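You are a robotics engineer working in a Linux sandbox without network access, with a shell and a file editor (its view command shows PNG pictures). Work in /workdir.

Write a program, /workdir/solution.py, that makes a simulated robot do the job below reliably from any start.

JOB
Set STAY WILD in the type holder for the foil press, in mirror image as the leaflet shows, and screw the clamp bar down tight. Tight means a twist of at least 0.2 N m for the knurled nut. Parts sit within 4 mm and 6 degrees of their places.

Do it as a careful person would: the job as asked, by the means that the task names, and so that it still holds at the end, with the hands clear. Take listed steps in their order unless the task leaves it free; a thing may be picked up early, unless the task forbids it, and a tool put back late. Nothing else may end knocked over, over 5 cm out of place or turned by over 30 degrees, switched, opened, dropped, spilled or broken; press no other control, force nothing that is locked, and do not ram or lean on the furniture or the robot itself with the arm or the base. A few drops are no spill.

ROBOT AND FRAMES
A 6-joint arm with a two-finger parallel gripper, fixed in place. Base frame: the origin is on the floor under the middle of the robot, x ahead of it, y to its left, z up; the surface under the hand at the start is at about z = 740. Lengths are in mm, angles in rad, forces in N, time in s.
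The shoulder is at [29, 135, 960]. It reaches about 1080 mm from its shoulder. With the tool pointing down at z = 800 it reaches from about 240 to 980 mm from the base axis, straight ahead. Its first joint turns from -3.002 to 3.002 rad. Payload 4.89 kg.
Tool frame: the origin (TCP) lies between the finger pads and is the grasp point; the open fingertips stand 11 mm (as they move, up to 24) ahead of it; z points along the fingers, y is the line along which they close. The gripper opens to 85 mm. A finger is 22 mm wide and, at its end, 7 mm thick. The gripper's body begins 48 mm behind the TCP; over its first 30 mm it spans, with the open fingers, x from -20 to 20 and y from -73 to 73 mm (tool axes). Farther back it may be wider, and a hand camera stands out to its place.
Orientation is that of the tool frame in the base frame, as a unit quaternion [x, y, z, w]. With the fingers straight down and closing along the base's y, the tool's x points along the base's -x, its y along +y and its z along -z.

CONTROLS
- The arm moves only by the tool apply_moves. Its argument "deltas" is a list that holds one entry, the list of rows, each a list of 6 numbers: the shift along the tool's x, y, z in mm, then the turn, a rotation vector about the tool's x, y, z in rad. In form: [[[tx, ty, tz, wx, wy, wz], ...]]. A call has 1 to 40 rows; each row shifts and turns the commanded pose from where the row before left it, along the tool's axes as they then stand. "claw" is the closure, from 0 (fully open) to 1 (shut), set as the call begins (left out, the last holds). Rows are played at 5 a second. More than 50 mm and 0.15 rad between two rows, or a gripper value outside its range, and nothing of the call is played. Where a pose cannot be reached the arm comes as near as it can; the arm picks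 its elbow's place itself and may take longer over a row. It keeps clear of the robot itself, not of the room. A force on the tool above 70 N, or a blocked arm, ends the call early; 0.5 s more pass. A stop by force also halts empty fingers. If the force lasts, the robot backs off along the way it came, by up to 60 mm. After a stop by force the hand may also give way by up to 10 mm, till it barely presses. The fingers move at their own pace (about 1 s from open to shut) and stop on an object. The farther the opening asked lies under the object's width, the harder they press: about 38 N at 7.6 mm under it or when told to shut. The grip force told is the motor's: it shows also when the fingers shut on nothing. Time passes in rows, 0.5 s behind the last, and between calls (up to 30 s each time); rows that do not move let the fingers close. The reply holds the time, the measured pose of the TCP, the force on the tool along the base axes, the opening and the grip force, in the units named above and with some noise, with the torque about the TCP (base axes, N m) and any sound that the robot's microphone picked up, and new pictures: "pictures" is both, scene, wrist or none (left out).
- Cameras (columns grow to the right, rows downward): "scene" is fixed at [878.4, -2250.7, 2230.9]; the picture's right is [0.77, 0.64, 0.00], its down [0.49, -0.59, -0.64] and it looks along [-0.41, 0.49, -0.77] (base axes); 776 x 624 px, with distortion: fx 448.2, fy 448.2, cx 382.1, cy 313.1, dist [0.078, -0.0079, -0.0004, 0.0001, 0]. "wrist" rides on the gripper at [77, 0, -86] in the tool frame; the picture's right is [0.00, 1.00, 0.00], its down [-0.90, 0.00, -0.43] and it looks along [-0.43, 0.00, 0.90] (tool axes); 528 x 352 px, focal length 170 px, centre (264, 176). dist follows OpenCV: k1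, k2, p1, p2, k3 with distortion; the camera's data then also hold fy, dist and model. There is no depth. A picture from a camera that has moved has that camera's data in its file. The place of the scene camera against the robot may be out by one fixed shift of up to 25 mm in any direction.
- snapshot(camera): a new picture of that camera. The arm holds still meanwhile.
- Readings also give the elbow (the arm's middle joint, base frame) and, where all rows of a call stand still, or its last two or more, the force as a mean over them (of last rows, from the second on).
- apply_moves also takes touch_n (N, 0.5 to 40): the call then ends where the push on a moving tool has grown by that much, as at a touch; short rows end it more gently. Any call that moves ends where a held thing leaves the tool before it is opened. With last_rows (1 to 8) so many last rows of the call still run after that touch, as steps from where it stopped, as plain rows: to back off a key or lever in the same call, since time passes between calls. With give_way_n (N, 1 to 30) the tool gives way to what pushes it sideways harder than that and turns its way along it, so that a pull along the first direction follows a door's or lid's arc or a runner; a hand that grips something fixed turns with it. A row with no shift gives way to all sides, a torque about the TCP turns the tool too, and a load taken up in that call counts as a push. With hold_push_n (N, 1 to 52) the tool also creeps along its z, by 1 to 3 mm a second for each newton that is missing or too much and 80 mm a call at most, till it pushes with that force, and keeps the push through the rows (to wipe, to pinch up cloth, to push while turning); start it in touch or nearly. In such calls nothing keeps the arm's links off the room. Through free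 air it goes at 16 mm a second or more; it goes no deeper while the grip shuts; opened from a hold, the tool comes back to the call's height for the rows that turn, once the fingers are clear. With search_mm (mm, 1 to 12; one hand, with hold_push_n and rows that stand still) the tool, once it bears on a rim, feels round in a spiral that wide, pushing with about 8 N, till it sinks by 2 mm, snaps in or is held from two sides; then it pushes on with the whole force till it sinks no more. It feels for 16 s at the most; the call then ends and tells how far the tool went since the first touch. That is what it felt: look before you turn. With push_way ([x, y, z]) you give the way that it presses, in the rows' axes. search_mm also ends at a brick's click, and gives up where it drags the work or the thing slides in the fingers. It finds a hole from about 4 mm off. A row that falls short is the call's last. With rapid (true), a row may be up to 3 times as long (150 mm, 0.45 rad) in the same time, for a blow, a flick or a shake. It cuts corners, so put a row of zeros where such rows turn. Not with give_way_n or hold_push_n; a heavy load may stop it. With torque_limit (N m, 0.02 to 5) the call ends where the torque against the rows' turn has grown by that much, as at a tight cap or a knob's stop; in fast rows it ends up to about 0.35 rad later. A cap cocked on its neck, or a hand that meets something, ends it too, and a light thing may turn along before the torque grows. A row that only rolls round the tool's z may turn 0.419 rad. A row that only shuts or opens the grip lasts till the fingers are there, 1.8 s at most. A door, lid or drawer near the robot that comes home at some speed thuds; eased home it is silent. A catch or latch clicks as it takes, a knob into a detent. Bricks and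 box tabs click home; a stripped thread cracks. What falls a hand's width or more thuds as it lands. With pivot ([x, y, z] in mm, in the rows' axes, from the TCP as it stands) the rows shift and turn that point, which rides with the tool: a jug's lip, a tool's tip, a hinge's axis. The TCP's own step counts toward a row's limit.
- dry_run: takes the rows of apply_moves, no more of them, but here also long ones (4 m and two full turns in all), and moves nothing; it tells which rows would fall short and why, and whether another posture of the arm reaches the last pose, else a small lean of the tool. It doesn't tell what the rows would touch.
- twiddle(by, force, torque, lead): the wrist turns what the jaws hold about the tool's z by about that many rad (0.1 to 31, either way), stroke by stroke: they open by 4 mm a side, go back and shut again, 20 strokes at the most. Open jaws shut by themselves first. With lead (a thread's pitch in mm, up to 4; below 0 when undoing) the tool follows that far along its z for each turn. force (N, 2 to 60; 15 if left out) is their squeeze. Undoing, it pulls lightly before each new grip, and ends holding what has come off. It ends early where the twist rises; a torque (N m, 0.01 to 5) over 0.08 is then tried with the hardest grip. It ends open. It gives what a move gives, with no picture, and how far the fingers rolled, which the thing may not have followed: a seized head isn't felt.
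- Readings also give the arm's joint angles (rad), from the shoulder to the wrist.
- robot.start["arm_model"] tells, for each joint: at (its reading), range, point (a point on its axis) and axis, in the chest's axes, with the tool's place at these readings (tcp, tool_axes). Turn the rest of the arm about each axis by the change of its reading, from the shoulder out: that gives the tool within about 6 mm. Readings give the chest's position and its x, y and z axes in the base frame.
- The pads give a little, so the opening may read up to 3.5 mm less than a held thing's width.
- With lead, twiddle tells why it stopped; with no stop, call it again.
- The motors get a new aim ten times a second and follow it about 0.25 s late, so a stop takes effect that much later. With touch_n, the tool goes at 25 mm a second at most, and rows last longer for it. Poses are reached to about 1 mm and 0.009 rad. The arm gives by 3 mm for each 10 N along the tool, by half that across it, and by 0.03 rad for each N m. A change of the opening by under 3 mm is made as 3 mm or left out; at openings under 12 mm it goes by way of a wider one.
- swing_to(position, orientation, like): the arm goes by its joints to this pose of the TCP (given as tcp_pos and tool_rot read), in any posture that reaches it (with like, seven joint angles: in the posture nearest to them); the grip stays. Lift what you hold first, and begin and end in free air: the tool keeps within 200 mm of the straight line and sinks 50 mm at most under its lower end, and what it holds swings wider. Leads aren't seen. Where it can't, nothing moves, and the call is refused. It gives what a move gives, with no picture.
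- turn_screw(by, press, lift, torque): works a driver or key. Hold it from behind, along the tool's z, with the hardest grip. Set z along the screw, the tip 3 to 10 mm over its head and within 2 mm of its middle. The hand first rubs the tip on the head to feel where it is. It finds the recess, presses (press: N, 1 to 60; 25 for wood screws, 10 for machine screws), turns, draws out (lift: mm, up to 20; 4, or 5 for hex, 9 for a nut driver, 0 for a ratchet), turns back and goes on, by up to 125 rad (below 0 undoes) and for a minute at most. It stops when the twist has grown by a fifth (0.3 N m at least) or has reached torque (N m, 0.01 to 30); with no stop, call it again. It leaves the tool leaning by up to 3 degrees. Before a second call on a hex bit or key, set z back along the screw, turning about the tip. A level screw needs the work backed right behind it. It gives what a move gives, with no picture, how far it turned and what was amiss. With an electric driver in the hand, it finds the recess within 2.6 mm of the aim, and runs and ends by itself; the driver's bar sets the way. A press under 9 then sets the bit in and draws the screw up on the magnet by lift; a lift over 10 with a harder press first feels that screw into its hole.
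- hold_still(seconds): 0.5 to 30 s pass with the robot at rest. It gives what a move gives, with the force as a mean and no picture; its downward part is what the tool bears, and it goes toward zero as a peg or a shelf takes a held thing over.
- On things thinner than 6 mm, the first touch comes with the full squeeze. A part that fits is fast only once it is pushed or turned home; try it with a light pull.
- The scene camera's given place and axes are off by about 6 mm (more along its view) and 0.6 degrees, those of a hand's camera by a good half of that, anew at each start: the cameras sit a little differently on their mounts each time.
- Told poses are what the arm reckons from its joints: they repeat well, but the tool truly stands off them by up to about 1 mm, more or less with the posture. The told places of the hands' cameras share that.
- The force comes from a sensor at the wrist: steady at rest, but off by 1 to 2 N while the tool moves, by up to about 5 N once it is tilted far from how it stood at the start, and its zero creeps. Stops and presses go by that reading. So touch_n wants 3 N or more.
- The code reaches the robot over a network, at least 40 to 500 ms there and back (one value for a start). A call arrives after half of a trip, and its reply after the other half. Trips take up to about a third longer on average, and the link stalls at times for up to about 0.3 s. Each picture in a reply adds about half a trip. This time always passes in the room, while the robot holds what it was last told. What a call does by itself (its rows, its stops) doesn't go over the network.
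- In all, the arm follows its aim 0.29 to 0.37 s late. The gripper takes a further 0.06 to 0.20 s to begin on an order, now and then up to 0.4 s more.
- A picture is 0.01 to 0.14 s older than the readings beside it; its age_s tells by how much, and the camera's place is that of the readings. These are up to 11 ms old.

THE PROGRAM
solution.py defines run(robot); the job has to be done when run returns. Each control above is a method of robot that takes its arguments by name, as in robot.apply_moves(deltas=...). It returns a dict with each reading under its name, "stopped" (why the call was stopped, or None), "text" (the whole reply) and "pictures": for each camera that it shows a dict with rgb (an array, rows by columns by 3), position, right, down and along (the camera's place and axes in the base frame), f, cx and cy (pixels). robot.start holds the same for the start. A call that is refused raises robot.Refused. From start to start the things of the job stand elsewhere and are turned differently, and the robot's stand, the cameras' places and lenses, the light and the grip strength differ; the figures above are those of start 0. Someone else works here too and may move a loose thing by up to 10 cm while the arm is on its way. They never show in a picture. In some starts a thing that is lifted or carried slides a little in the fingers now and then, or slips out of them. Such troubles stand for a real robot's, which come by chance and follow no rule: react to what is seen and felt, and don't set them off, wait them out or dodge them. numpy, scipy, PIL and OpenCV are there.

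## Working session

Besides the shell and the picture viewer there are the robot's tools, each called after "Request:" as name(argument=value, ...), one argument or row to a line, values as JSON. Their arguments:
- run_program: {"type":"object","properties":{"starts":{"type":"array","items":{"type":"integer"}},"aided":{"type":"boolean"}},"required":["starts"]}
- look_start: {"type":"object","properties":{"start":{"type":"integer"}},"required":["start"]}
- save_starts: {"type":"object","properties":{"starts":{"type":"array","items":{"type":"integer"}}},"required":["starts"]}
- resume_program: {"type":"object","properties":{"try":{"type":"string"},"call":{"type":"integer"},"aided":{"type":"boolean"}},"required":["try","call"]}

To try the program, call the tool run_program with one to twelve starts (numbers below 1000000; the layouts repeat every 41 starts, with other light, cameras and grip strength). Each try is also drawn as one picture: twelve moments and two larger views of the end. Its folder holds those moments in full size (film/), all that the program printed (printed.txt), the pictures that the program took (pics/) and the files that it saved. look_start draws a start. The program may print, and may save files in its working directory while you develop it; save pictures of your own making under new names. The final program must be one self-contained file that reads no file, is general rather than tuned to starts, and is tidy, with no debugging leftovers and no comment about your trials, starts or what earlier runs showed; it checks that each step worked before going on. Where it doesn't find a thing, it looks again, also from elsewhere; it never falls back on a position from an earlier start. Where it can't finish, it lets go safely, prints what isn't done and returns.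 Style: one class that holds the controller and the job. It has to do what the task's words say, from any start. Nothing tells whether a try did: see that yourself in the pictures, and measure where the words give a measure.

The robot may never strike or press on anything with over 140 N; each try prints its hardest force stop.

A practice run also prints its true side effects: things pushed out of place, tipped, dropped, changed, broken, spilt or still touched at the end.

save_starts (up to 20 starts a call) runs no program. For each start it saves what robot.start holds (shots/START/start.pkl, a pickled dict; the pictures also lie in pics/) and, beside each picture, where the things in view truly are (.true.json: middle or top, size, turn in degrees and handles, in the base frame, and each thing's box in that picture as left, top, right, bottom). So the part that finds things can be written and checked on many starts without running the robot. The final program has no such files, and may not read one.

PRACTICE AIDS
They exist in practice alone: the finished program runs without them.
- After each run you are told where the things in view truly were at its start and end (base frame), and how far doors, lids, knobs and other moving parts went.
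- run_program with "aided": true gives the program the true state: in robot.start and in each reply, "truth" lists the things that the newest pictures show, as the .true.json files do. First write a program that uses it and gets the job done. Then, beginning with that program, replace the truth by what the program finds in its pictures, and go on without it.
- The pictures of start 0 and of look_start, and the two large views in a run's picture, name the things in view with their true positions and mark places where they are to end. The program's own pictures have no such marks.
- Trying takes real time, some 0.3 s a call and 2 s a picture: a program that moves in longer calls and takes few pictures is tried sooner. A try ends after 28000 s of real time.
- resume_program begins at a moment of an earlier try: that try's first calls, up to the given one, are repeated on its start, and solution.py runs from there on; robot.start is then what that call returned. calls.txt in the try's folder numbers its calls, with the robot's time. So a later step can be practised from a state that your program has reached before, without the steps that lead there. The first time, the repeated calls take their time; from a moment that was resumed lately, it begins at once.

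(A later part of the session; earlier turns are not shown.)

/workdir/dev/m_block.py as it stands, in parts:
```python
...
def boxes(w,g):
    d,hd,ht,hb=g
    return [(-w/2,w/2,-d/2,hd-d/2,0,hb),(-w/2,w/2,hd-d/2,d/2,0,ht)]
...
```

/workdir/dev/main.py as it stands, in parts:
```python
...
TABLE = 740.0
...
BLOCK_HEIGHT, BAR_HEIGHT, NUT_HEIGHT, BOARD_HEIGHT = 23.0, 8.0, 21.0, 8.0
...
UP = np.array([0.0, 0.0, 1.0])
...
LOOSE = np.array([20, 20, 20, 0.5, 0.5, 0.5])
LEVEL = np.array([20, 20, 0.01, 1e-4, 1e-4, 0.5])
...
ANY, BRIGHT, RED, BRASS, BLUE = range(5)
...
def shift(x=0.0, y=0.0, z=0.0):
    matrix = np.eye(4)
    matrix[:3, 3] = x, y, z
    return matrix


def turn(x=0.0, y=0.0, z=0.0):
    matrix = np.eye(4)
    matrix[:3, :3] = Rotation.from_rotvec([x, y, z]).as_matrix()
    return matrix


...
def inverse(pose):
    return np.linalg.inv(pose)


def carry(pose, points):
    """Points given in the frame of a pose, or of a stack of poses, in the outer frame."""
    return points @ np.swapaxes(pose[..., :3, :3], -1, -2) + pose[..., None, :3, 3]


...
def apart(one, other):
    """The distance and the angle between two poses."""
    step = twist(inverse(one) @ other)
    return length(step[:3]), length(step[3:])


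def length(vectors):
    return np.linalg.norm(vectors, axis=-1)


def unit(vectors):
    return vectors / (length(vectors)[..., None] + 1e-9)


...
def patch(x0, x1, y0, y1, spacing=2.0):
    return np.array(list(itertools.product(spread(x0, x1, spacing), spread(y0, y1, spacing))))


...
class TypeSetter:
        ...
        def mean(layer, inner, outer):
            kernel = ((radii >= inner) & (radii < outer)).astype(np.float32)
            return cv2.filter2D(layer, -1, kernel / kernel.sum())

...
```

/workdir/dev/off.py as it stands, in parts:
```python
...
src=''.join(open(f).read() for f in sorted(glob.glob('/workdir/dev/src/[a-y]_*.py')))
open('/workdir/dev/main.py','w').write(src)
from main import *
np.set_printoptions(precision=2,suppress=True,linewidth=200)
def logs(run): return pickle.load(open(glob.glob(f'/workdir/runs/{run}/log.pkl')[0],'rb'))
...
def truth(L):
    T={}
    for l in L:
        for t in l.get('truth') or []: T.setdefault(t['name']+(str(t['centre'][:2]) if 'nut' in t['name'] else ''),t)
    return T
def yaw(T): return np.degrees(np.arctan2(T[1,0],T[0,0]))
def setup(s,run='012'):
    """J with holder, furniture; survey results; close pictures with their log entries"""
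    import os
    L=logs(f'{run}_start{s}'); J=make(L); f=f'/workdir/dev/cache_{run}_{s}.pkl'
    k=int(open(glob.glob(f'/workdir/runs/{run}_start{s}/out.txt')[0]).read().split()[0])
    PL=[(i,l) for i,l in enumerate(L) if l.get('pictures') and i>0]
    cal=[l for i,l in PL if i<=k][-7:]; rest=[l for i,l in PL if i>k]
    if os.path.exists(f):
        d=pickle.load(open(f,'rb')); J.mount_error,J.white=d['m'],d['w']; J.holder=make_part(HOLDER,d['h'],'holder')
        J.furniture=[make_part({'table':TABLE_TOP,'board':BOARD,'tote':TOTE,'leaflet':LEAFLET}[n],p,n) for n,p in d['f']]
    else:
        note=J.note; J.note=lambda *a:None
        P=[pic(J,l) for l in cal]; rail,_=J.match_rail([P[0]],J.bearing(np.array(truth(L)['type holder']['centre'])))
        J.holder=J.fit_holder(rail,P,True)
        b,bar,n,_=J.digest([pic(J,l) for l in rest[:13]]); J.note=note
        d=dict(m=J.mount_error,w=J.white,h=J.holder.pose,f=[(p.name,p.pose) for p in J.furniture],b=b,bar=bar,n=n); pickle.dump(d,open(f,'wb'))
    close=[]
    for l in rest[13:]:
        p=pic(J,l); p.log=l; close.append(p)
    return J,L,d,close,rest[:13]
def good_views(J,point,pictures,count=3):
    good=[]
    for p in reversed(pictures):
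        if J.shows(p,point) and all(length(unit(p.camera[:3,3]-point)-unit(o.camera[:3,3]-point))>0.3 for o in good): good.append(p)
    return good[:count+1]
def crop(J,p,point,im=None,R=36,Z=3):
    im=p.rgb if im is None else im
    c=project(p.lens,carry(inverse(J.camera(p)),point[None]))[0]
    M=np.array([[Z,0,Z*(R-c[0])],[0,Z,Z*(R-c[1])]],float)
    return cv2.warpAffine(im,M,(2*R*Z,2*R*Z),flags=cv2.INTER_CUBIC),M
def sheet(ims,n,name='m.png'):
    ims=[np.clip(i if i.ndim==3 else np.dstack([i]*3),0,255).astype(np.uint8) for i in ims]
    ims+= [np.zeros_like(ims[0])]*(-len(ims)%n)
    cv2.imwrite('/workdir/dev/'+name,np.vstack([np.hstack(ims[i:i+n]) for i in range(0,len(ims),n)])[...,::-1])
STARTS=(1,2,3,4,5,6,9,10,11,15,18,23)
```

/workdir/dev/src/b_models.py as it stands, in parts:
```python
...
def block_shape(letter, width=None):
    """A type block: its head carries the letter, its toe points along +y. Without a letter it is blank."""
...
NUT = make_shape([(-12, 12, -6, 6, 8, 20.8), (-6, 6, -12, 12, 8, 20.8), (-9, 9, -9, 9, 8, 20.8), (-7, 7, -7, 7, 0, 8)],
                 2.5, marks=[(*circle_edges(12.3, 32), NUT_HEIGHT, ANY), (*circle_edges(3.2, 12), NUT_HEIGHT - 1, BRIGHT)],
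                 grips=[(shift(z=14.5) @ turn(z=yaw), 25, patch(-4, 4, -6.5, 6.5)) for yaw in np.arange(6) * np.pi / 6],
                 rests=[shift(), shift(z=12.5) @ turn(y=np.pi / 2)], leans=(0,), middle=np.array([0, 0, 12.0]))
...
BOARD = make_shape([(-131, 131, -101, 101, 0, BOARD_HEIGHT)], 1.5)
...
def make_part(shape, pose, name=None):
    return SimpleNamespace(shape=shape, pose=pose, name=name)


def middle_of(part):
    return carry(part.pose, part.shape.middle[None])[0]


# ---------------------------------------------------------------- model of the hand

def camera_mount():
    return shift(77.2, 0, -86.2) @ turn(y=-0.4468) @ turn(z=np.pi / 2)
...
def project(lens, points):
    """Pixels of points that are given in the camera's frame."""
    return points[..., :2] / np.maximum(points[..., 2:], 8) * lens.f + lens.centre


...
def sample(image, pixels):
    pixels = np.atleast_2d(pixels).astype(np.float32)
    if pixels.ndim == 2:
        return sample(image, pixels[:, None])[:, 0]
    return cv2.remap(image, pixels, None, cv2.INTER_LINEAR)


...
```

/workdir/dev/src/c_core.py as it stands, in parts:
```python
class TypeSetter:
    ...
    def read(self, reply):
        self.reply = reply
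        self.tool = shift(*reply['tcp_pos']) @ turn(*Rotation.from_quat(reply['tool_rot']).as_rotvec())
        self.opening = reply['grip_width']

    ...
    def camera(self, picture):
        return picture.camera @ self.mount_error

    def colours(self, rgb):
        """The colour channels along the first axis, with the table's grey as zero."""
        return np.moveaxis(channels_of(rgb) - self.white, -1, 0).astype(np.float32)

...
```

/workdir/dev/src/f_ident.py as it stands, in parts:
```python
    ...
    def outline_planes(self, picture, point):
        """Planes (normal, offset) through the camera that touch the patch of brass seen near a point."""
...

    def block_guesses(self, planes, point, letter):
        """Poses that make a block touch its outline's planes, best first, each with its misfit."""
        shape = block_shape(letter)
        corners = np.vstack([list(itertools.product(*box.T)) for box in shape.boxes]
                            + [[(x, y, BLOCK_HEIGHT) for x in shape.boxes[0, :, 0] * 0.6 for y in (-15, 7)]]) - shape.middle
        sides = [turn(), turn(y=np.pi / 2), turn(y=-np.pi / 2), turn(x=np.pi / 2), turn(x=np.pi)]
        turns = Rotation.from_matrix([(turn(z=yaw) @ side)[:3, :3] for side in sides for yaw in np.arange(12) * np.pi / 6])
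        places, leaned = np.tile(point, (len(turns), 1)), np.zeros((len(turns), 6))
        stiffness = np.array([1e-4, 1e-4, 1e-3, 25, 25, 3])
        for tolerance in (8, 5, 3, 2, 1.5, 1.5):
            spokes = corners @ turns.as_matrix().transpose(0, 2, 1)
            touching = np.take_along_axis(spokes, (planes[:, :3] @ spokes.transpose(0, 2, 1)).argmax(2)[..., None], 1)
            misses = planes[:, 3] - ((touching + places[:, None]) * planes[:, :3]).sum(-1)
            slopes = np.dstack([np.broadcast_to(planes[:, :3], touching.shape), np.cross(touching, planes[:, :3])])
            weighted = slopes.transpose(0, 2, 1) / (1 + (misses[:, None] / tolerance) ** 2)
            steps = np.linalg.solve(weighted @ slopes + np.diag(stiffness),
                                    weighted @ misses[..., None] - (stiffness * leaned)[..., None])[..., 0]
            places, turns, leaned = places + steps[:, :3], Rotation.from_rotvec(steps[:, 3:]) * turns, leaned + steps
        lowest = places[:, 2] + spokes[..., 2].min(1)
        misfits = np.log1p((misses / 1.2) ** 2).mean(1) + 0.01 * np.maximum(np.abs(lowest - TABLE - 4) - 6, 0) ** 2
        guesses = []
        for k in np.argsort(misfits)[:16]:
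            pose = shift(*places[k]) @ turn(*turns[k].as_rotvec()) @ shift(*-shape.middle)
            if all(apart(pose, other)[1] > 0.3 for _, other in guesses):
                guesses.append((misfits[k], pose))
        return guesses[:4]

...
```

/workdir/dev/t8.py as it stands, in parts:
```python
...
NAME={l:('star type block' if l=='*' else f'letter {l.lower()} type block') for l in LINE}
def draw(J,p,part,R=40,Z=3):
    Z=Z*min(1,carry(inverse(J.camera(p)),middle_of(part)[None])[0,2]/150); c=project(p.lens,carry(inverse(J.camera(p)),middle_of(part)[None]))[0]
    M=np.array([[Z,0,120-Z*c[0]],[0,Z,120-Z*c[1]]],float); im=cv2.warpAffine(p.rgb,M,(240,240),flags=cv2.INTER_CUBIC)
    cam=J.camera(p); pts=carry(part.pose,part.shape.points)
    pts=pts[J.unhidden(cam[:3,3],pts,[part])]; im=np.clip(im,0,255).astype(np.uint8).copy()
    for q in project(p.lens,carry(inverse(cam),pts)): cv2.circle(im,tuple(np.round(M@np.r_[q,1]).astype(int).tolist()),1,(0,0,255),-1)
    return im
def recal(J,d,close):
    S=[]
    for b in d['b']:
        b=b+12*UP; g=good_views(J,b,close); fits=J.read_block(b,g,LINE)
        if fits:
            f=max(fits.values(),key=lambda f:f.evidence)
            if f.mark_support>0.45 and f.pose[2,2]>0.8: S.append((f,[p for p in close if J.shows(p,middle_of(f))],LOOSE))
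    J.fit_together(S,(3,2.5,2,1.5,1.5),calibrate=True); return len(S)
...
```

View /workdir/dev/m.png

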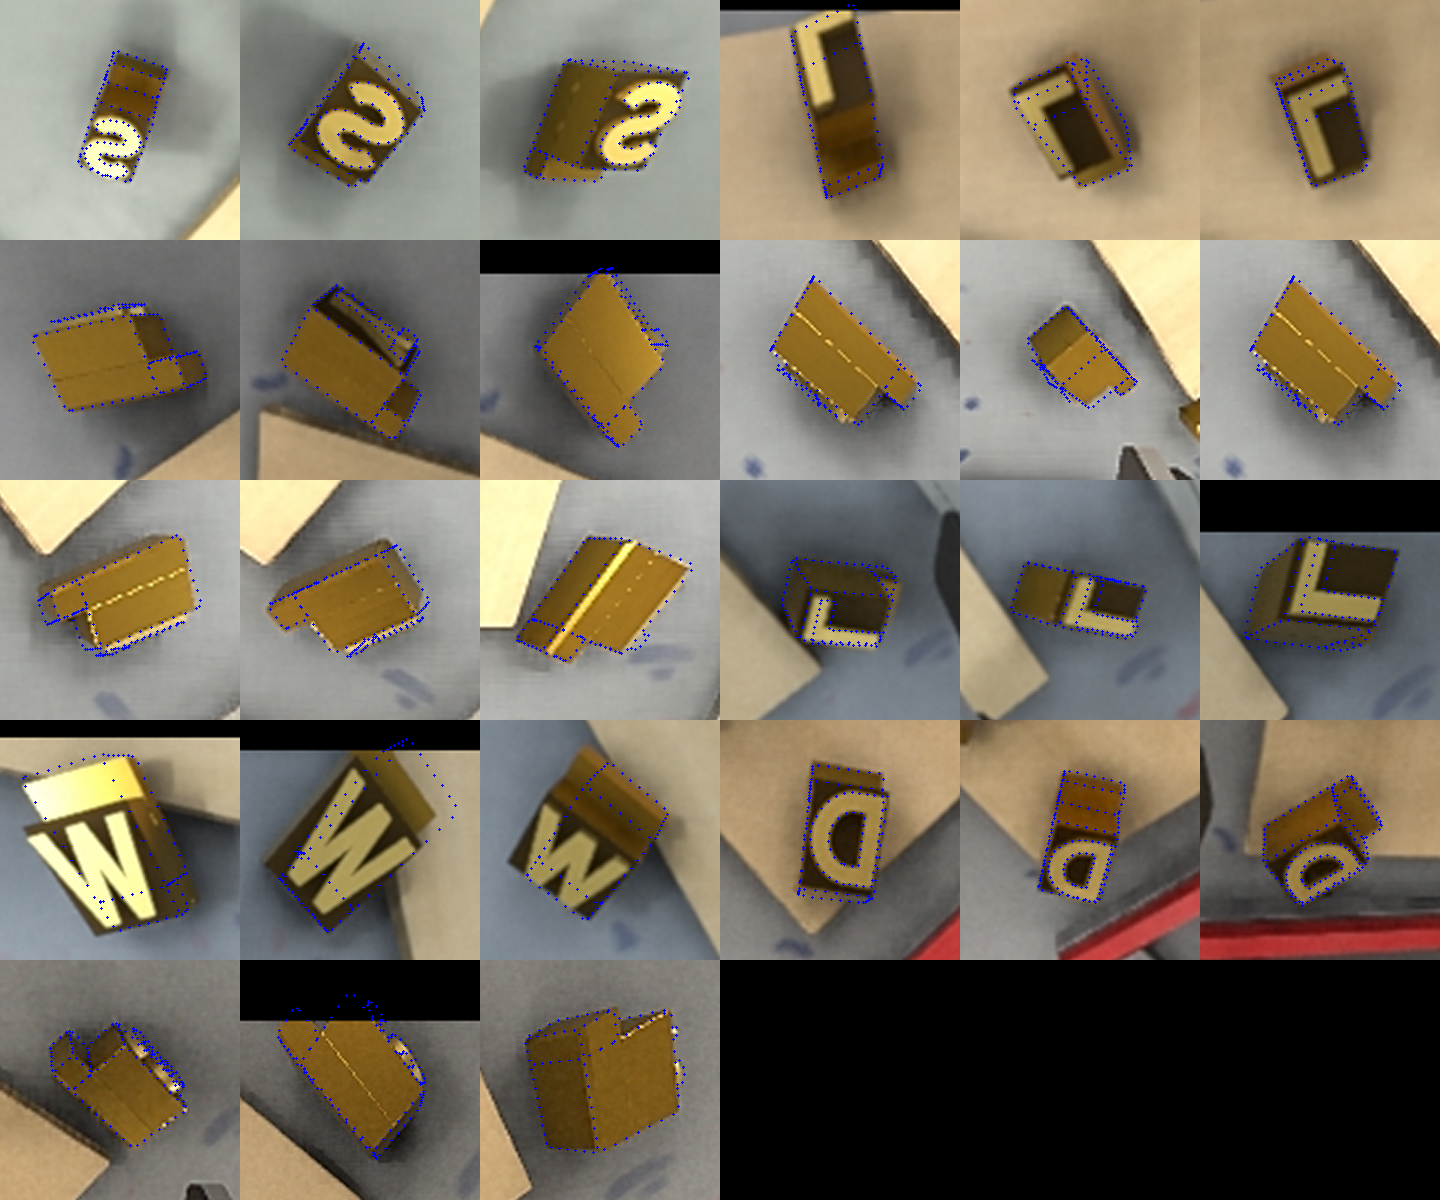

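```bash
cd /workdir/dev; python - <<'EOF'
s=open('src/f_ident.py').read()
a=s.index("    def block_guesses")
s=s[:a]+'''    def block_guesses(self, planes, point, letter, firmness):
        """Poses that make a block touch its outline's planes, each with its misfit; firmness keeps them level."""
        shape = block_shape(letter)
        corners = np.vstack([list(itertools.product(*box.T)) for box in shape.boxes]
                            + [[(x, y, BLOCK_HEIGHT) for x in shape.boxes[0, :, 0] * 0.6 for y in (-15, 7)]]) - shape.middle
        sides = [turn(), turn(y=np.pi / 2), turn(y=-np.pi / 2), turn(x=np.pi / 2), turn(x=np.pi)]
        turns = Rotation.from_matrix([(turn(z=yaw) @ side)[:3, :3] for side in sides for yaw in np.arange(12) * np.pi / 6])
        places, strayed = np.tile(point, (len(turns), 1)), np.zeros((len(turns), 6))
        stiffness = np.array([1e-4, 1e-4, 1e-3, firmness, firmness, 3])
        for tolerance in (8, 5, 3, 2, 1.5, 1.5):
            spokes = corners @ turns.as_matrix().transpose(0, 2, 1)
            touching = np.take_along_axis(spokes, (planes[:, :3] @ spokes.transpose(0, 2, 1)).argmax(2)[..., None], 1)
            misses = planes[:, 3] - ((touching + places[:, None]) * planes[:, :3]).sum(-1)
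            slopes = np.dstack([np.broadcast_to(planes[:, :3], touching.shape), np.cross(touching, planes[:, :3])])
            weighted = slopes.transpose(0, 2, 1) / (1 + (misses[:, None] / tolerance) ** 2)
            steps = np.linalg.solve(weighted @ slopes + np.diag(stiffness),
                                    weighted @ misses[..., None] - (stiffness * strayed)[..., None])[..., 0]
            places, turns, strayed = places + steps[:, :3], Rotation.from_rotvec(steps[:, 3:]) * turns, strayed + steps
        lowest = places[:, 2] + spokes[..., 2].min(1)
        misfits = (np.log1p((misses / 1.2) ** 2).mean(1) + np.repeat([0, 0.1, 0.1, 0.25, 0.25], 12)
                   + 0.01 * np.maximum(np.abs(lowest - TABLE - 4) - 6, 0) ** 2)
        guesses = []
        for k in np.argsort(misfits)[:20]:
            pose = shift(*places[k]) @ turn(*turns[k].as_rotvec()) @ shift(*-shape.middle)
            if all(apart(pose, guess.pose)[1] > 0.25 for _, guess in guesses):
                guesses.append((misfits[k], make_part(shape, pose, letter)))
        return guesses[:3]

    def fit_resting(self, part, pictures, reaches=(5, 3, 2, 1.5), **options):
        """Fits a part that lies flat on one of its sides, unless the pictures show that it leans."""
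        loose = self.fit(part, pictures, LOOSE, reaches, **options)
        flat = self.fit(levelled(min(loose, part, key=lean_of)), pictures, flat_give(part.pose), reaches, **options)
        return loose if lean_of(loose) > 0.14 and loose.support > flat.support + 0.03 else flat

    def read_block(self, point, pictures, letters):
        """For each letter the best fit of its block to what lies at a point, with the evidence for it."""
        planes = np.vstack([self.outline_planes(picture, point) for picture in pictures] + [np.zeros((0, 4))])
        if len(planes) < 20:
            return {}
        guesses = [guess for letter in letters for firmness in (40, 4000)
                   for guess in self.block_guesses(planes, point, letter, firmness)]
        least = min(misfit for misfit, _ in guesses)
        fits = [self.fit_resting(guess, pictures) for misfit, guess in guesses if misfit < least + 0.6]
        for fit in fits:
            fit.evidence = fit.count * (fit.support - 0.45) / len(pictures)
        return {fit.name: fit for fit in sorted(fits, key=lambda fit: fit.evidence)}

'''
open('src/f_ident.py','w').write(s)
s=open('src/b_models.py').read()
s=s.replace('''

# ---------------------------------------------------------------- model of the hand''','''

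def lean_of(part):
    """How far a part is from lying flat on one of its sides."""
    return np.arccos(min(np.abs(part.pose[2, :3]).max(), 1))


def levelled(part):
    """The part turned about its middle so that it lies flat."""
    k = np.abs(part.pose[2, :3]).argmax()
    axis = unit(np.cross(part.pose[:3, k] * np.sign(part.pose[2, k]), UP))
    middle = shift(*middle_of(part))
    return make_part(part.shape, middle @ turn(*axis * lean_of(part)) @ inverse(middle) @ part.pose, part.name)


def flat_give(pose):
    """How far a fit may move a thing that stays flat."""
    upright = np.arange(3) == np.abs(pose[2, :3]).argmax()
    return np.r_[np.full(3, 20), np.where(upright, 0.5, 1e-4)]


# ---------------------------------------------------------------- model of the hand''')
open('src/b_models.py','w').write(s)
EOF
time python t8.py
```

```text
1 9 * 24/-1 m0.76/0.11 | W 32/-1 m0.71/0.37 | Y 28/11 m0.77/0.43 | T 19/8 m0.73/0.44 | A 23/4 m0.75/0.25 | S 19/6 m0.71/0.36 | D 30/16 m0.67/0.00 | L 30/2 m0.89/0.34 | I 22/0 m0.65/0.00
2 9 T 15/0 m0.67/0.41 | A 29/14 m0.71/0.25 | Y 27/12 m0.83/0.46 | S 26/5 m0.71/0.33 | W 28/0 m0.73/0.35 | L 20/5 m0.73/0.21 | D 26/10 m0.69/0.57 | * 19/-1 m0.76/0.16 | I 19/-12 m0.66/0.23
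3 S 3     [-0.5 -0.1  1. ] tilt 90.0/90 yaw 62.8 [('S', 14, 0.7, 0.0), ('T', 13, 0.68, 0.0), ('D', 12, 0.65, 0.0)] 1.0s
3 8 * 27/3 m0.81/0.19 | W 43/-7 m0.82/0.16 | D 28/10 m0.78/0.59 | Y 32/8 m0.87/0.45 | L 30/0 m0.87/0.32 | T 32/4 m0.82/0.48 | A 27/10 m0.81/0.18 | I 23/0 m0.78/0.00
4 S 3     [ 1.8 -1.5 -0.4] tilt 90.0/90 yaw 161.1 [('S', 15, 0.68, 0.54), ('L', 12, 0.64, 0.32), ('D', 11, 0.6, 0.42)] 1.1s
4 8 * 26/-2 m0.80/0.19 | W 36/-1 m0.78/0.33 | Y 42/13 m0.86/0.50 | A 31/0 m0.81/0.24 | D 29/16 m0.87/0.74 | T 37/10 m0.86/0.59 | L 22/-1 m0.71/0.28 | I 25/0 m0.84/0.00
5 L 3 BAD [ 2.7  1.6 -6. ] tilt 153.7/0 yaw -1.0 [('L', 14, 0.67, 0.0), ('S', 6, 0.54, 0.0), ('I', 1, 0.48, 0.0)] 0.5s
5 8 * 17/9 m0.62/0.14 | W 31/0 m0.72/0.34 | A 20/13 m0.71/0.00 | Y 20/6 m0.72/0.41 | T 21/1 m0.78/0.45 | D 16/7 m0.65/0.39 | S 16/7 m0.60/0.32 | I 11/0 m0.69/0.00
6 Y 3 BAD [-0.1  0.2  0.6] tilt 90.0/90 yaw 104.3 [('T', 13, 0.64, 0.47), ('D', 12, 0.61, 0.33), ('I', 11, 0.63, 0.45)] 0.7s
6 8 D 37/18 m0.86/0.72 | S 26/7 m0.80/0.43 | T 30/8 m0.81/0.57 | * 25/-7 m0.77/0.13 | A 30/0 m0.80/0.25 | W 39/0 m0.83/0.38 | I 23/0 m0.73/0.00 | L 27/0 m0.86/0.36
9 Y 2 BAD [-0.6 -1.6  2.3] tilt 88.7/90 yaw -12.2 [('A', 21, 0.73, 0.0), ('*', 20, 0.72, 0.0), ('T', 17, 0.71, 0.0)] 0.8s
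9 L 3     [0.7 0.3 1. ] tilt 90.0/90 yaw 68.7 [('L', 16, 0.75, 0.0), ('S', 13, 0.69, 0.0), ('T', 12, 0.67, 0.0)] 0.7s
9 7 T 34/5 m0.85/0.54 | S 31/6 m0.77/0.44 | I 29/0 m0.73/0.00 | A 35/5 m0.81/0.26 | * 34/-2 m0.87/0.16 | D 37/12 m0.86/0.69 | W 46/1 m0.83/0.44
10 * 4 BAD [-0.5  0.7  0.7] tilt 90.0/90 yaw -149.9 [('A', 10, 0.62, 0.0), ('*', 8, 0.6, 0.0), ('Y', 7, 0.59, 0.0)] 1.3s
10 8 Y 27/6 m0.82/0.44 | T 32/10 m0.80/0.37 | S 18/2 m0.70/0.32 | D 28/10 m0.78/0.68 | A 27/6 m0.75/0.25 | L 19/0 m0.75/0.00 | W 34/1 m0.75/0.39 | I 18/0 m0.65/0.00
11 9 S 32/8 m0.82/0.43 | * 31/10 m0.84/0.23 | Y 33/13 m0.82/0.43 | W 43/-4 m0.86/0.24 | D 28/15 m0.77/0.57 | L 31/1 m0.86/0.35 | A 32/4 m0.82/0.25 | I 32/0 m0.79/0.00 | T 33/8 m0.81/0.47
15 9 W 42/2 m0.79/0.36 | L 23/2 m0.83/0.23 | Y 35/10 m0.86/0.42 | S 32/4 m0.77/0.41 | T 20/6 m0.73/0.48 | * 20/0 m0.71/0.19 | A 25/7 m0.75/0.11 | I 18/0 m0.70/0.00 | D 18/7 m0.79/0.68
18 S 3     [ 0.  -0.6  0.6] tilt 90.0/90 yaw 163.4 [('S', 10, 0.66, 0.0), ('L', 8, 0.62, 0.0), ('Y', 8, 0.6, 0.0)] 0.7s
18 * 3     [ 0.1 -0.5  0.5] tilt 90.0/90 yaw -17.8 [('*', 16, 0.66, 0.43), ('A', 10, 0.57, 0.15), ('Y', 9, 0.57, 0.18)] 0.9s
18 7 Y 36/10 m0.90/0.51 | W 48/0 m0.90/0.23 | A 45/10 m0.87/0.31 | D 38/13 m0.78/0.61 | I 33/0 m0.81/0.00 | T 36/7 m0.88/0.54 | L 31/4 m0.86/0.51
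23 Y 4 BAD [-0.8  0.   1. ] tilt 90.0/90 yaw -99.0 [('D', 14, 0.71, 0.0), ('Y', 13, 0.7, 0.0), ('T', 12, 0.68, 0.0)] 1.1s
23 8 W 67/9 m0.89/0.42 | T 31/11 m0.79/0.38 | L 24/1 m0.71/0.49 | D 35/16 m0.77/0.54 | * 30/2 m0.79/0.29 | I 11/-11 m0.52/0.22 | A 34/7 m0.81/0.00 | S 28/8 m0.82/0.43
real	2m16.800s
user	2m19.210s
sys	0m0.427s
```

```bash
cd /workdir/dev; cat > t10.py <<'EOF'
from off import *
from t8 import NAME
ims=[]
for s in STARTS:
    J,L,d,close,_=setup(s); T=truth(L)
    b=min(d['b'],key=lambda b:length(np.array(T[NAME['L']]['centre'][:2])-b[:2]))+12*UP
    g=good_views(J,b,close)
    B=[f for f in J.furniture if f.shape is BOARD]; w=[]
    for p in close:
        for f in B:
            pts=carry(f.pose,np.c_[patch(-120,120,-90,90,12),np.full(300,8)]); px=project(p.lens,carry(inverse(J.camera(p)),pts)); ok=sample(p.free,px)>3
            if ok.any(): w+=list(sample(J.colours(p.rgb)[BRASS],px[ok]))
    print(s,np.percentile(w,[10,50,80,90]),J.white)
    if s in (5,10,2):
      for p in g[:3]: 
        c=J.colours(p.rgb)[BRASS]
        ims+=[crop(J,p,b,R=40)[0],crop(J,p,b,np.dstack([(c>t)*255. for t in (0.4,0.47,0.55)]).astype(np.float32),R=40)[0]]
sheet(ims,6)
EOF
python t10.py
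```

```text
1 [0.21 0.33 0.37 0.39] [ 0.    5.32 -0.04 -0.01  0.04]
2 [0.26 0.31 0.33 0.35] [ 0.    4.95  0.    0.05 -0.05]
3 [0.27 0.32 0.34 0.48] [ 0.    5.    0.02  0.06 -0.07]
4 [0.25 0.3  0.33 0.36] [ 0.    4.96 -0.    0.01 -0.  ]
5 [0.25 0.3  0.33 0.4 ] [ 0.    4.86 -0.01 -0.02  0.03]
6 [0.26 0.31 0.33 0.35] [ 0.    5.01  0.    0.01 -0.01]
9 [0.21 0.3  0.33 0.36] [ 0.    5.08  0.    0.03 -0.03]
10 [0.24 0.3  0.32 0.34] [ 0.    4.94 -0.07 -0.08  0.13]
11 [0.26 0.31 0.33 0.34] [ 0.    5.07 -0.08 -0.1   0.16]
15 [0.25 0.3  0.33 0.51] [ 0.    4.78  0.04  0.05 -0.08]
18 [0.23 0.3  0.33 0.35] [ 0.    4.87  0.03  0.05 -0.07]
23 [0.24 0.29 0.32 0.33] [ 0.    5.07 -0.06 -0.05  0.09]
```

View /workdir/dev/m.png

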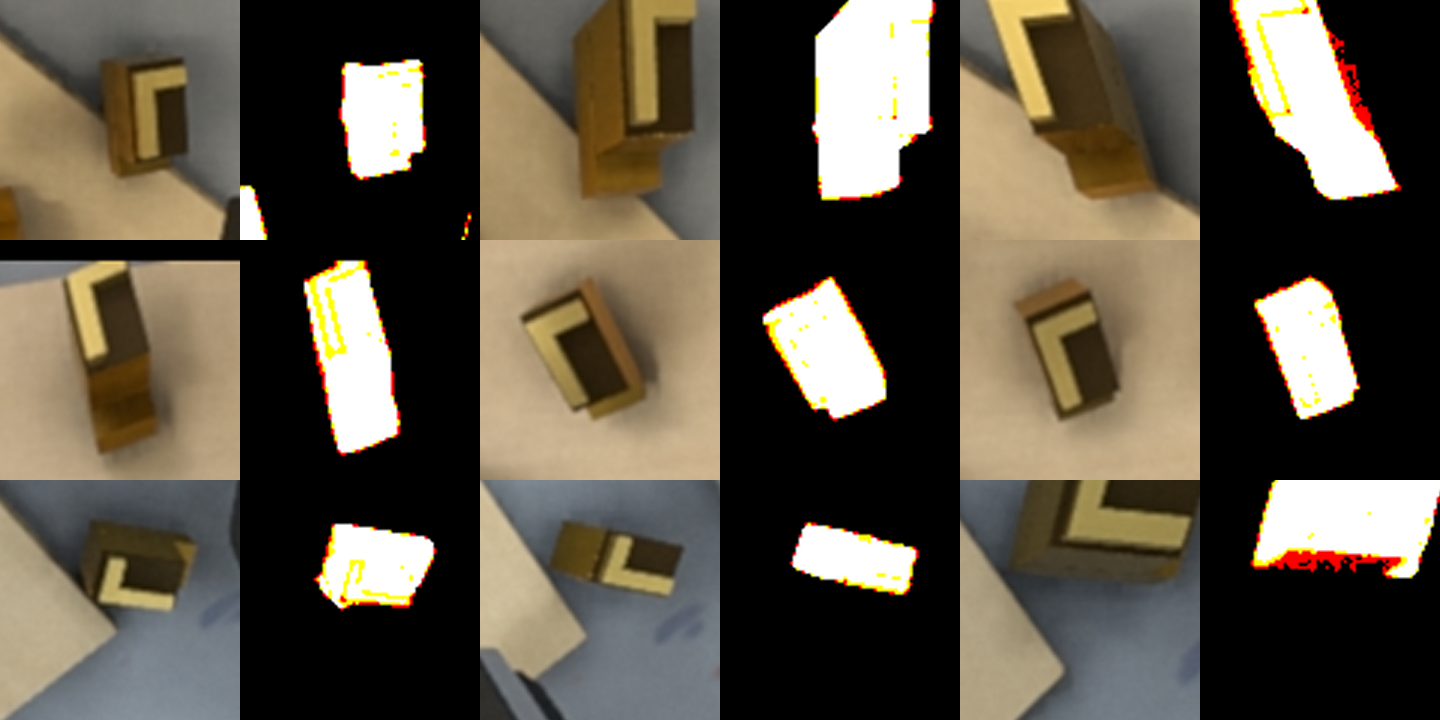

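```bash
cd /workdir/dev; cat > t10.py <<'EOF'
from off import *
from t8 import NAME,draw,recal
ims=[]
J,L,d,close,_=setup(5); T=truth(L); recal(J,d,close)
b=min(d['b'],key=lambda b:length(np.array(T[NAME['L']]['centre'][:2])-b[:2]))+12*UP
g=good_views(J,b,close); t=T[NAME['L']]
planes=np.vstack([J.outline_planes(p,b) for p in g])
for fm in (40,4000):
  for m,q in J.block_guesses(planes,b,'L',fm):
    f=J.fit_resting(q,g); print(fm,m,q.pose[2,:3],yaw(q.pose),'->',f.pose[2,:3],yaw(f.pose),f.support,f.mark_support,f.count)
    ims+=[draw(J,p,f) for p in g]
q=make_part(block_shape('L'),shift(*t['centre'])@turn(z=np.radians(t['yaw']))@shift(z=-11.5),'L');f=J.fit_resting(q,g);print(t,f.support,f.mark_support,f.count,f.pose[2,:3]); ims+=[draw(J,p,f) for p in g]
sheet(ims,6)
EOF
python t10.py
```

```text
40 0.4093792391025593 [0.03 0.01 1.  ] 152.58143226424468 -> [0. 0. 1.] 150.87142774895588 0.5963592809441153 0.7211509038595628 248
40 0.5818323522890829 [-0.03  0.41 -0.91] 151.65332631143707 -> [-0.07  0.44 -0.9 ] 149.95512464473236 0.6670697673469781 0.0 188
40 0.6936955158952866 [-0.05 -0.39  0.92] -26.076933772395144 -> [ 0.06 -0.42  0.91] -31.3446383776123 0.3893416983937534 0.14909213832372673 297
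4000 0.4137233238306796 [0. 0. 1.] 151.84955717909435 -> [0. 0. 1.] 150.90006432318546 0.5964368260529676 0.7209827030537416 248
4000 0.9679191121478323 [ 0.    0.01 -1.  ] 151.97185054427183 -> [-0.07  0.26 -0.96] 150.30278236885334 0.6482260859461555 0.0 186
4000 1.087776964073347 [-0.   -0.01  1.  ] -25.722987134832778 -> [0. 0. 1.] -30.383359479255194 0.2326163161014476 0.03586411124603715 270
{'name': 'letter l type block', 'centre': [429.0, 835.0, 760.0], 'size': [17.0, 36.0, 23.0], 'yaw': 151.0, 'tilt': 0, 'foot_top_z': [748.0, 771.0]} 0.5951679056921554 0.7207550778807966 248 [0. 0. 1.]
```

View /workdir/dev/m.png

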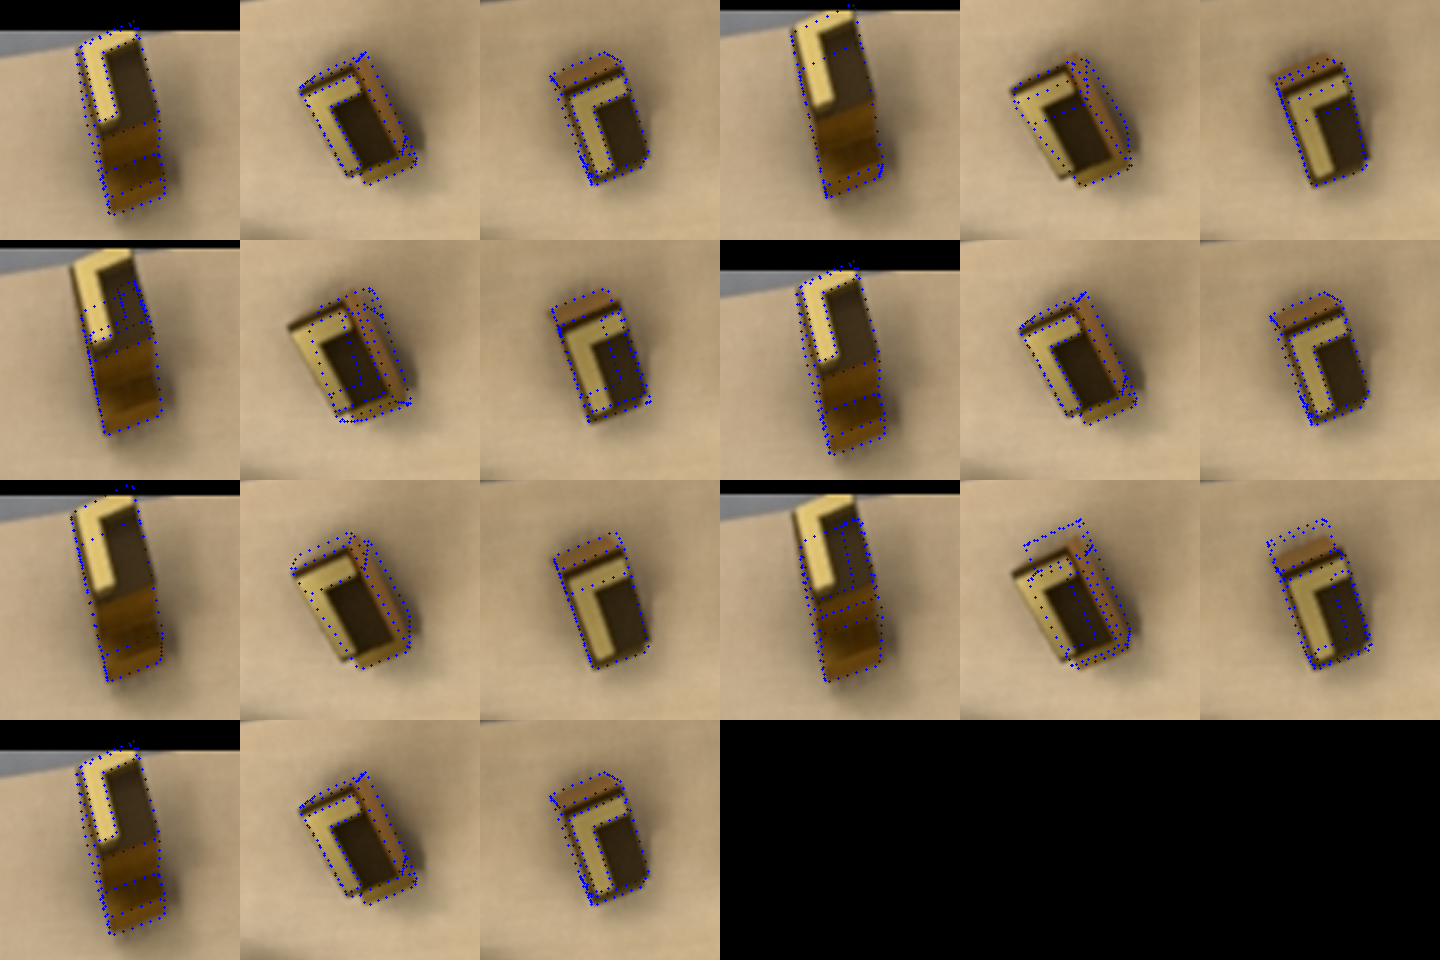

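```bash
cd /workdir/dev; python - <<'EOF'
s=open('src/f_ident.py').read()
a=s.index("        fits = [self.fit_resting(guess")
s=s[:a]+'''        best = {}
        for misfit, guess in guesses:
            if misfit < least + 0.6:
                fit = self.fit_resting(guess, pictures)
                fit.evidence = (fit.count * (fit.support - 0.35) / len(pictures) + 20 * (least - misfit)
                                + 30 * max(fit.mark_support - 0.5, 0))
                best[fit.name] = max(fit, best.get(fit.name, fit), key=lambda other: other.evidence)
        return best

'''
open('src/f_ident.py','w').write(s)
EOF
python t8.py > o8.txt &
cat > t11.py <<'EOF'
from off import *
from t8 import draw
ims=[]
for s in STARTS:
    J,L,d,close,_=setup(s)
    N={tuple(t['centre']) for l in L for t in l.get('truth') or [] if 'nut' in t['name']}
    for p,v in d['n'][:2]:
        t=min(N,key=lambda c:length(np.array(c[:2])-p[:2])); g=good_views(J,p+12*UP,close)
        f=J.fit(make_part(NUT,shift(*p)),g,LEVEL,(6,4,2.5,1.5))
        print(s,p[:2]-t[:2],f.pose[:3,3]-t,round(f.support,2),f.count)
        ims+=[draw(J,q,f,Z=5) for q in g[:2]]
sheet(ims,8)
EOF
python t11.py; wait; cut -c1-200 o8.txt
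```

```text
1 9 * 40/0 m0.76/0.11 | W 51/4 m0.71/0.37 | Y 45/20 m0.77/0.43 | T 33/9 m0.73/0.44 | A 37/6 m0.75/0.25 | S 23/9 m0.71/0.36 | D 43/17 m0.67/0.59 | L 49/11 m0.89/0.34 | I 36/0 m0.65/0.00
2 9 T 26/7 m0.67/0.41 | A 43/18 m0.71/0.25 | Y 44/22 m0.83/0.46 | S 37/14 m0.70/0.32 | W 47/5 m0.73/0.35 | L 30/4 m0.73/0.29 | D 35/21 m0.69/0.58 | * 28/4 m0.76/0.19 | I 32/-13 m0.66/0.23
3 S 3 BAD [-0.6  0.   1.2] tilt 90.0/90 yaw 2.4 [('L', 15, 0.66, 0.0), ('S', 15, 0.69, 0.0), ('T', 14, 0.68, 0.0)] 0.9s
3 8 * 42/4 m0.81/0.19 | W 65/-6 m0.82/0.16 | D 46/20 m0.78/0.59 | Y 50/17 m0.87/0.45 | L 44/8 m0.87/0.31 | T 48/12 m0.82/0.53 | A 45/8 m0.81/0.17 | I 40/0 m0.78/0.00
4 S 3     [ 1.8 -1.5 -0.4] tilt 90.0/90 yaw 160.0 [('S', 18, 0.68, 0.54), ('L', 16, 0.64, 0.32), ('I', 12, 0.54, 0.31)] 1.0s
4 8 * 40/7 m0.80/0.19 | W 57/6 m0.78/0.33 | Y 62/23 m0.86/0.50 | A 49/9 m0.81/0.23 | D 46/26 m0.87/0.74 | T 55/17 m0.86/0.58 | L 35/6 m0.71/0.28 | I 43/0 m0.84/0.00
5 9 * 26/11 m0.62/0.16 | W 50/2 m0.72/0.32 | A 34/13 m0.72/0.12 | Y 30/14 m0.71/0.40 | T 35/6 m0.78/0.46 | D 27/10 m0.65/0.54 | L 24/1 m0.72/0.16 | S 21/12 m0.59/0.32 | I 25/0 m0.69/0.00
6 Y 3 BAD [-0.2  0.2  4.1] tilt 90.0/90 yaw 81.0 [('I', 17, 0.63, 0.45), ('T', 15, 0.64, 0.47), ('L', 13, 0.58, 0.32)] 0.7s
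6 8 D 57/31 m0.86/0.72 | S 42/16 m0.80/0.43 | T 47/13 m0.81/0.56 | * 39/1 m0.77/0.14 | A 47/9 m0.80/0.25 | W 56/9 m0.83/0.38 | I 39/0 m0.73/0.00 | L 40/10 m0.86/0.37
9 Y 2 BAD [-0.9 -1.4  3.4] tilt 88.3/90 yaw 158.4 [('I', 23, 0.72, 0.0), ('A', 22, 0.73, 0.0), ('T', 20, 0.71, 0.0)] 0.8s
9 L 3     [0.7 0.3 1. ] tilt 90.0/90 yaw 68.4 [('L', 17, 0.76, 0.0), ('I', 12, 0.59, 0.0), ('S', 9, 0.68, 0.0)] 0.7s
9 7 T 52/13 m0.85/0.54 | S 47/15 m0.77/0.43 | I 45/0 m0.73/0.00 | A 53/14 m0.81/0.26 | * 53/0 m0.87/0.16 | D 55/25 m0.86/0.69 | W 69/1 m0.83/0.44
10 * 4 BAD [-0.5  0.7  0.7] tilt 90.0/90 yaw -154.5 [('A', 11, 0.62, 0.0), ('L', 9, 0.53, 0.0), ('Y', 9, 0.59, 0.0)] 1.3s
10 8 Y 42/15 m0.82/0.44 | T 48/18 m0.80/0.37 | S 29/11 m0.70/0.32 | D 42/21 m0.78/0.67 | A 40/9 m0.75/0.25 | L 26/6 m0.75/0.24 | W 49/8 m0.75/0.39 | I 31/0 m0.65/0.00
11 9 S 47/17 m0.82/0.43 | * 48/12 m0.84/0.23 | Y 48/23 m0.82/0.44 | W 66/-5 m0.86/0.24 | D 43/24 m0.77/0.57 | L 41/10 m0.86/0.35 | A 49/9 m0.82/0.25 | I 49/0 m0.79/0.00 | T 49/13 m0.81/0.46
15 9 W 65/-1 m0.79/0.36 | L 35/1 m0.83/0.23 | Y 54/19 m0.86/0.42 | S 48/8 m0.77/0.41 | T 34/12 m0.73/0.47 | * 26/7 m0.71/0.19 | A 40/11 m0.75/0.26 | I 32/0 m0.70/0.00 | D 31/22 m0.79/0.68
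18 S 3 BAD [-0.2 -0.5  1.4] tilt 90.0/90 yaw -116.9 [('L', 12, 0.62, 0.0), ('S', 11, 0.66, 0.0), ('I', 11, 0.6, 0.0)] 0.8s
18 * 3     [ 0.1 -0.5  0.5] tilt 90.0/90 yaw -24.1 [('*', 17, 0.66, 0.43), ('T', 14, 0.56, 0.21), ('A', 14, 0.57, 0.15)] 0.9s
18 7 Y 55/20 m0.90/0.51 | W 72/3 m0.90/0.23 | A 66/19 m0.87/0.31 | D 56/21 m0.78/0.61 | I 51/0 m0.81/0.00 | T 55/14 m0.88/0.55 | L 48/13 m0.86/0.51
23 Y 4 BAD [-0.8  0.   1. ] tilt 90.0/90 yaw -90.6 [('D', 16, 0.71, 0.0), ('T', 15, 0.68, 0.0), ('Y', 14, 0.7, 0.0)] 1.2s
23 8 W 94/15 m0.89/0.42 | T 46/12 m0.79/0.42 | L 36/5 m0.71/0.32 | D 52/25 m0.77/0.54 | * 42/11 m0.79/0.24 | I 21/-13 m0.52/0.23 | A 51/15 m0.81/0.19 | S 40/16 m0.82/0.43Traceback (most recent call last):
  File "/workdir/dev/t11.py", line 2, in <module>
    from t8 import draw
  File "/workdir/dev/t8.py", line 2, in <module>
    NAME={l:('star type block' if l=='*' else f'letter {l.lower()} type block') for l in LINE}
                                                                                         ^^^^
NameError: name 'LINE' is not defined
```

View /workdir/dev/m.png

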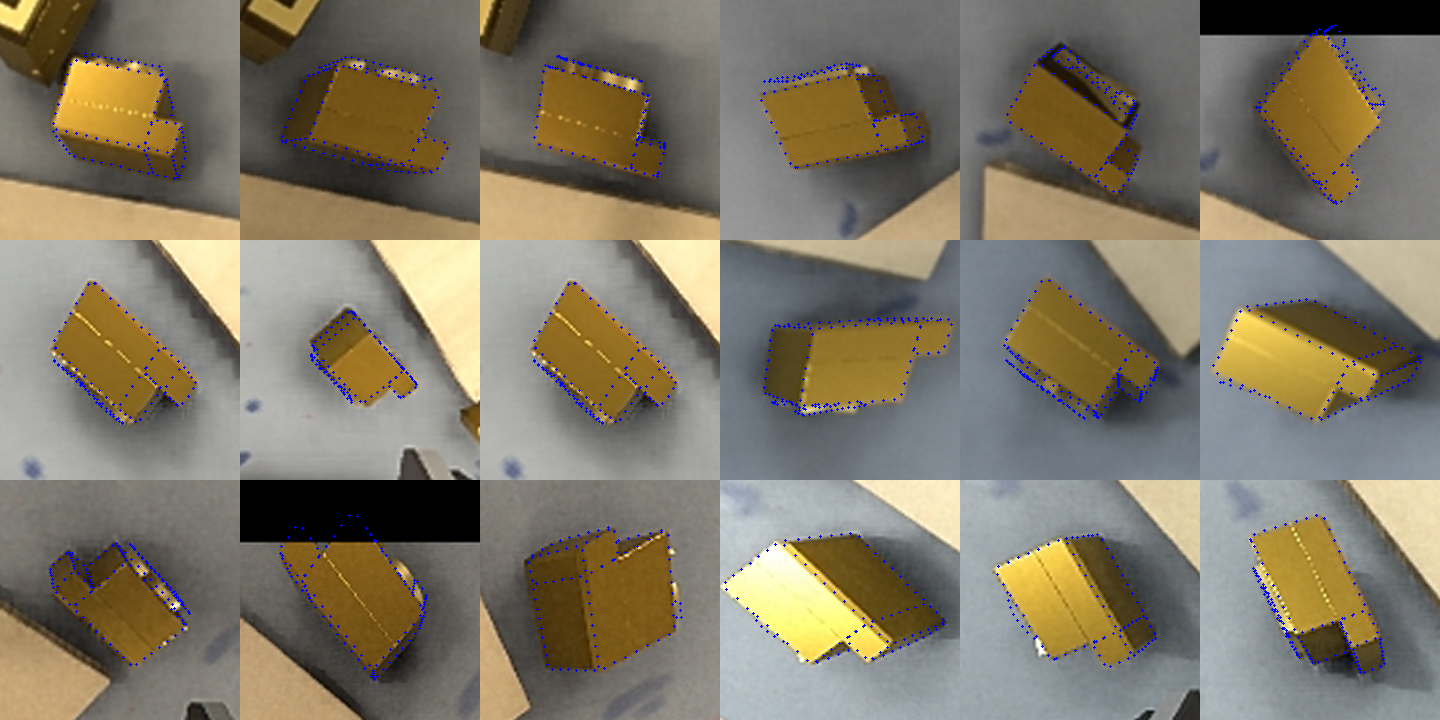

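```bash
cd /workdir/dev; python - <<'EOF'
s=open('off.py').read()
s=s.replace("open('/workdir/dev/main.py','w').write(src)\nfrom main import *\n","import os\n_f=f'/tmp/main_{os.getpid()}.py'; open(_f,'w').write(src); exec(compile(src,_f,'exec'))\n")
open('off.py','w').write(s)
s=open('src/f_ident.py').read()
s=s.replace('''                fit.evidence = (fit.count * (fit.support - 0.35) / len(pictures) + 20 * (least - misfit)
                                + 30 * max(fit.mark_support - 0.5, 0))
''','''                hover = np.abs(lowest_of(fit) - TABLE - np.array([0, BOARD_HEIGHT])).min()
                fit.evidence = (fit.count * (fit.support - 0.35) / len(pictures) + 20 * (least - misfit)
                                + 30 * max(fit.mark_support - 0.5, 0) - 3 * max(hover - 1, 0))
''')
open('src/f_ident.py','w').write(s)
s=open('src/b_models.py').read()
s=s.replace('''def lean_of(part):''','''def lowest_of(part):
    corners = [corner for box in part.shape.boxes for corner in itertools.product(*box.T)]
    return carry(part.pose, np.array(corners))[:, 2].min()


def lean_of(part):''')
open('src/b_models.py','w').write(s)
EOF
python t8.py 3 4 6 9 10 18 23 > o8.txt &
sed -i "s/^sheet(ims,8)/sheet(ims,8,'m1.png')/" t11.py; python t11.py; wait; grep tilt o8.txt
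```

```text
1 [2.46 2.69] [ -0.38  -0.63 -10.  ] 0.45 128
1 [2.82 1.44] [  0.29  -0.12 -10.  ] 0.5 96
2 [2.94 2.04] [ -1.14   0.51 -10.  ] 0.47 128
2 [2.69 1.56] [ -1.45   1.47 -10.  ] 0.45 96
3 [0.29 0.81] [ -0.07   0.06 -10.  ] 0.49 96
3 [3.48 0.84] [ -0.4    0.03 -10.  ] 0.55 96
4 [ 1.72 -0.6 ] [ -0.09  -1.45 -10.  ] 0.56 128
4 [ 1.37 -2.73] [ -0.03  -0.86 -10.  ] 0.71 96
5 [ 2.19 -0.68] [  1.25  -0.85 -10.  ] 0.43 91
5 [ 5.18 -1.36] [  0.91  -1.09 -10.  ] 0.43 96
6 [4.18 1.42] [ -1.06   0.62 -10.  ] 0.39 87
6 [3.85 2.63] [  0.41  -0.25 -10.  ] 0.43 96
9 [ 3.73 -0.01] [  1.19   0.46 -10.  ] 0.6 128
9 [ 5.85 -0.22] [  0.15   0.36 -10.  ] 0.56 96
10 [4.86 0.63] [  0.66   0.26 -10.  ] 0.45 96
10 [3.06 2.01] [  0.39   1.48 -10.  ] 0.57 96
11 [ 2.15 -1.1 ] [ -0.93  -1.28 -10.  ] 0.54 96
11 [ 1.36 -0.63] [ -0.5   -0.58 -10.  ] 0.51 128
15 [5.4  3.27] [  1.68   1.6  -10.  ] 0.49 96
15 [5.65 0.31] [  0.49   1.71 -10.  ] 0.55 96
18 [2.8  2.61] [  0.58  -0.93 -10.  ] 0.59 96
18 [4.26 0.95] [  0.    -1.27 -10.  ] 0.58 96
23 [2.82 1.69] [  0.71   0.25 -10.  ] 0.59 96
23 [3.93 2.05] [  0.69   0.1  -10.  ] 0.57 128
3 S 3     [-0.5 -0.1  1. ] tilt 90.0/90 yaw 60.8 [('S', 15, 0.69, 0.0), ('T', 14, 0.68, 0.0), ('L', 13, 0.66, 0.0)] 1.0s
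4 S 3     [ 1.8 -1.5 -0.4] tilt 90.0/90 yaw 160.0 [('S', 18, 0.68, 0.54), ('L', 16, 0.64, 0.32), ('T', 8, 0.61, 0.25)] 1.0s
6 Y 3 BAD [-0.2  0.2  4.1] tilt 90.0/90 yaw 81.0 [('I', 17, 0.63, 0.45), ('T', 13, 0.64, 0.47), ('D', 12, 0.61, 0.33)] 0.7s
9 Y 2 BAD [-0.9 -1.4  3.4] tilt 88.3/90 yaw 158.4 [('I', 23, 0.72, 0.0), ('A', 14, 0.73, 0.0), ('D', 13, 0.66, 0.0)] 0.7s
9 L 3     [0.7 0.3 1. ] tilt 90.0/90 yaw 68.4 [('L', 17, 0.76, 0.0), ('S', 7, 0.68, 0.0), ('I', 4, 0.59, 0.0)] 0.6s
10 * 4 BAD [-0.5  0.7  0.7] tilt 90.0/90 yaw -154.5 [('A', 10, 0.62, 0.0), ('L', 9, 0.53, 0.0), ('*', 7, 0.6, 0.0)] 1.3s
18 S 3     [ 0.  -0.6  0.6] tilt 90.0/90 yaw 166.4 [('S', 11, 0.66, 0.0), ('L', 9, 0.62, 0.0), ('I', 8, 0.6, 0.0)] 0.8s
18 * 3     [ 0.1 -0.5  0.5] tilt 90.0/90 yaw -24.1 [('*', 17, 0.66, 0.43), ('L', 13, 0.54, 0.2), ('A', 11, 0.57, 0.15)] 0.9s
23 Y 4 BAD [-0.8  0.   1. ] tilt 90.0/90 yaw -90.6 [('D', 14, 0.71, 0.0), ('Y', 14, 0.7, 0.0), ('T', 12, 0.68, 0.0)] 1.2s
```

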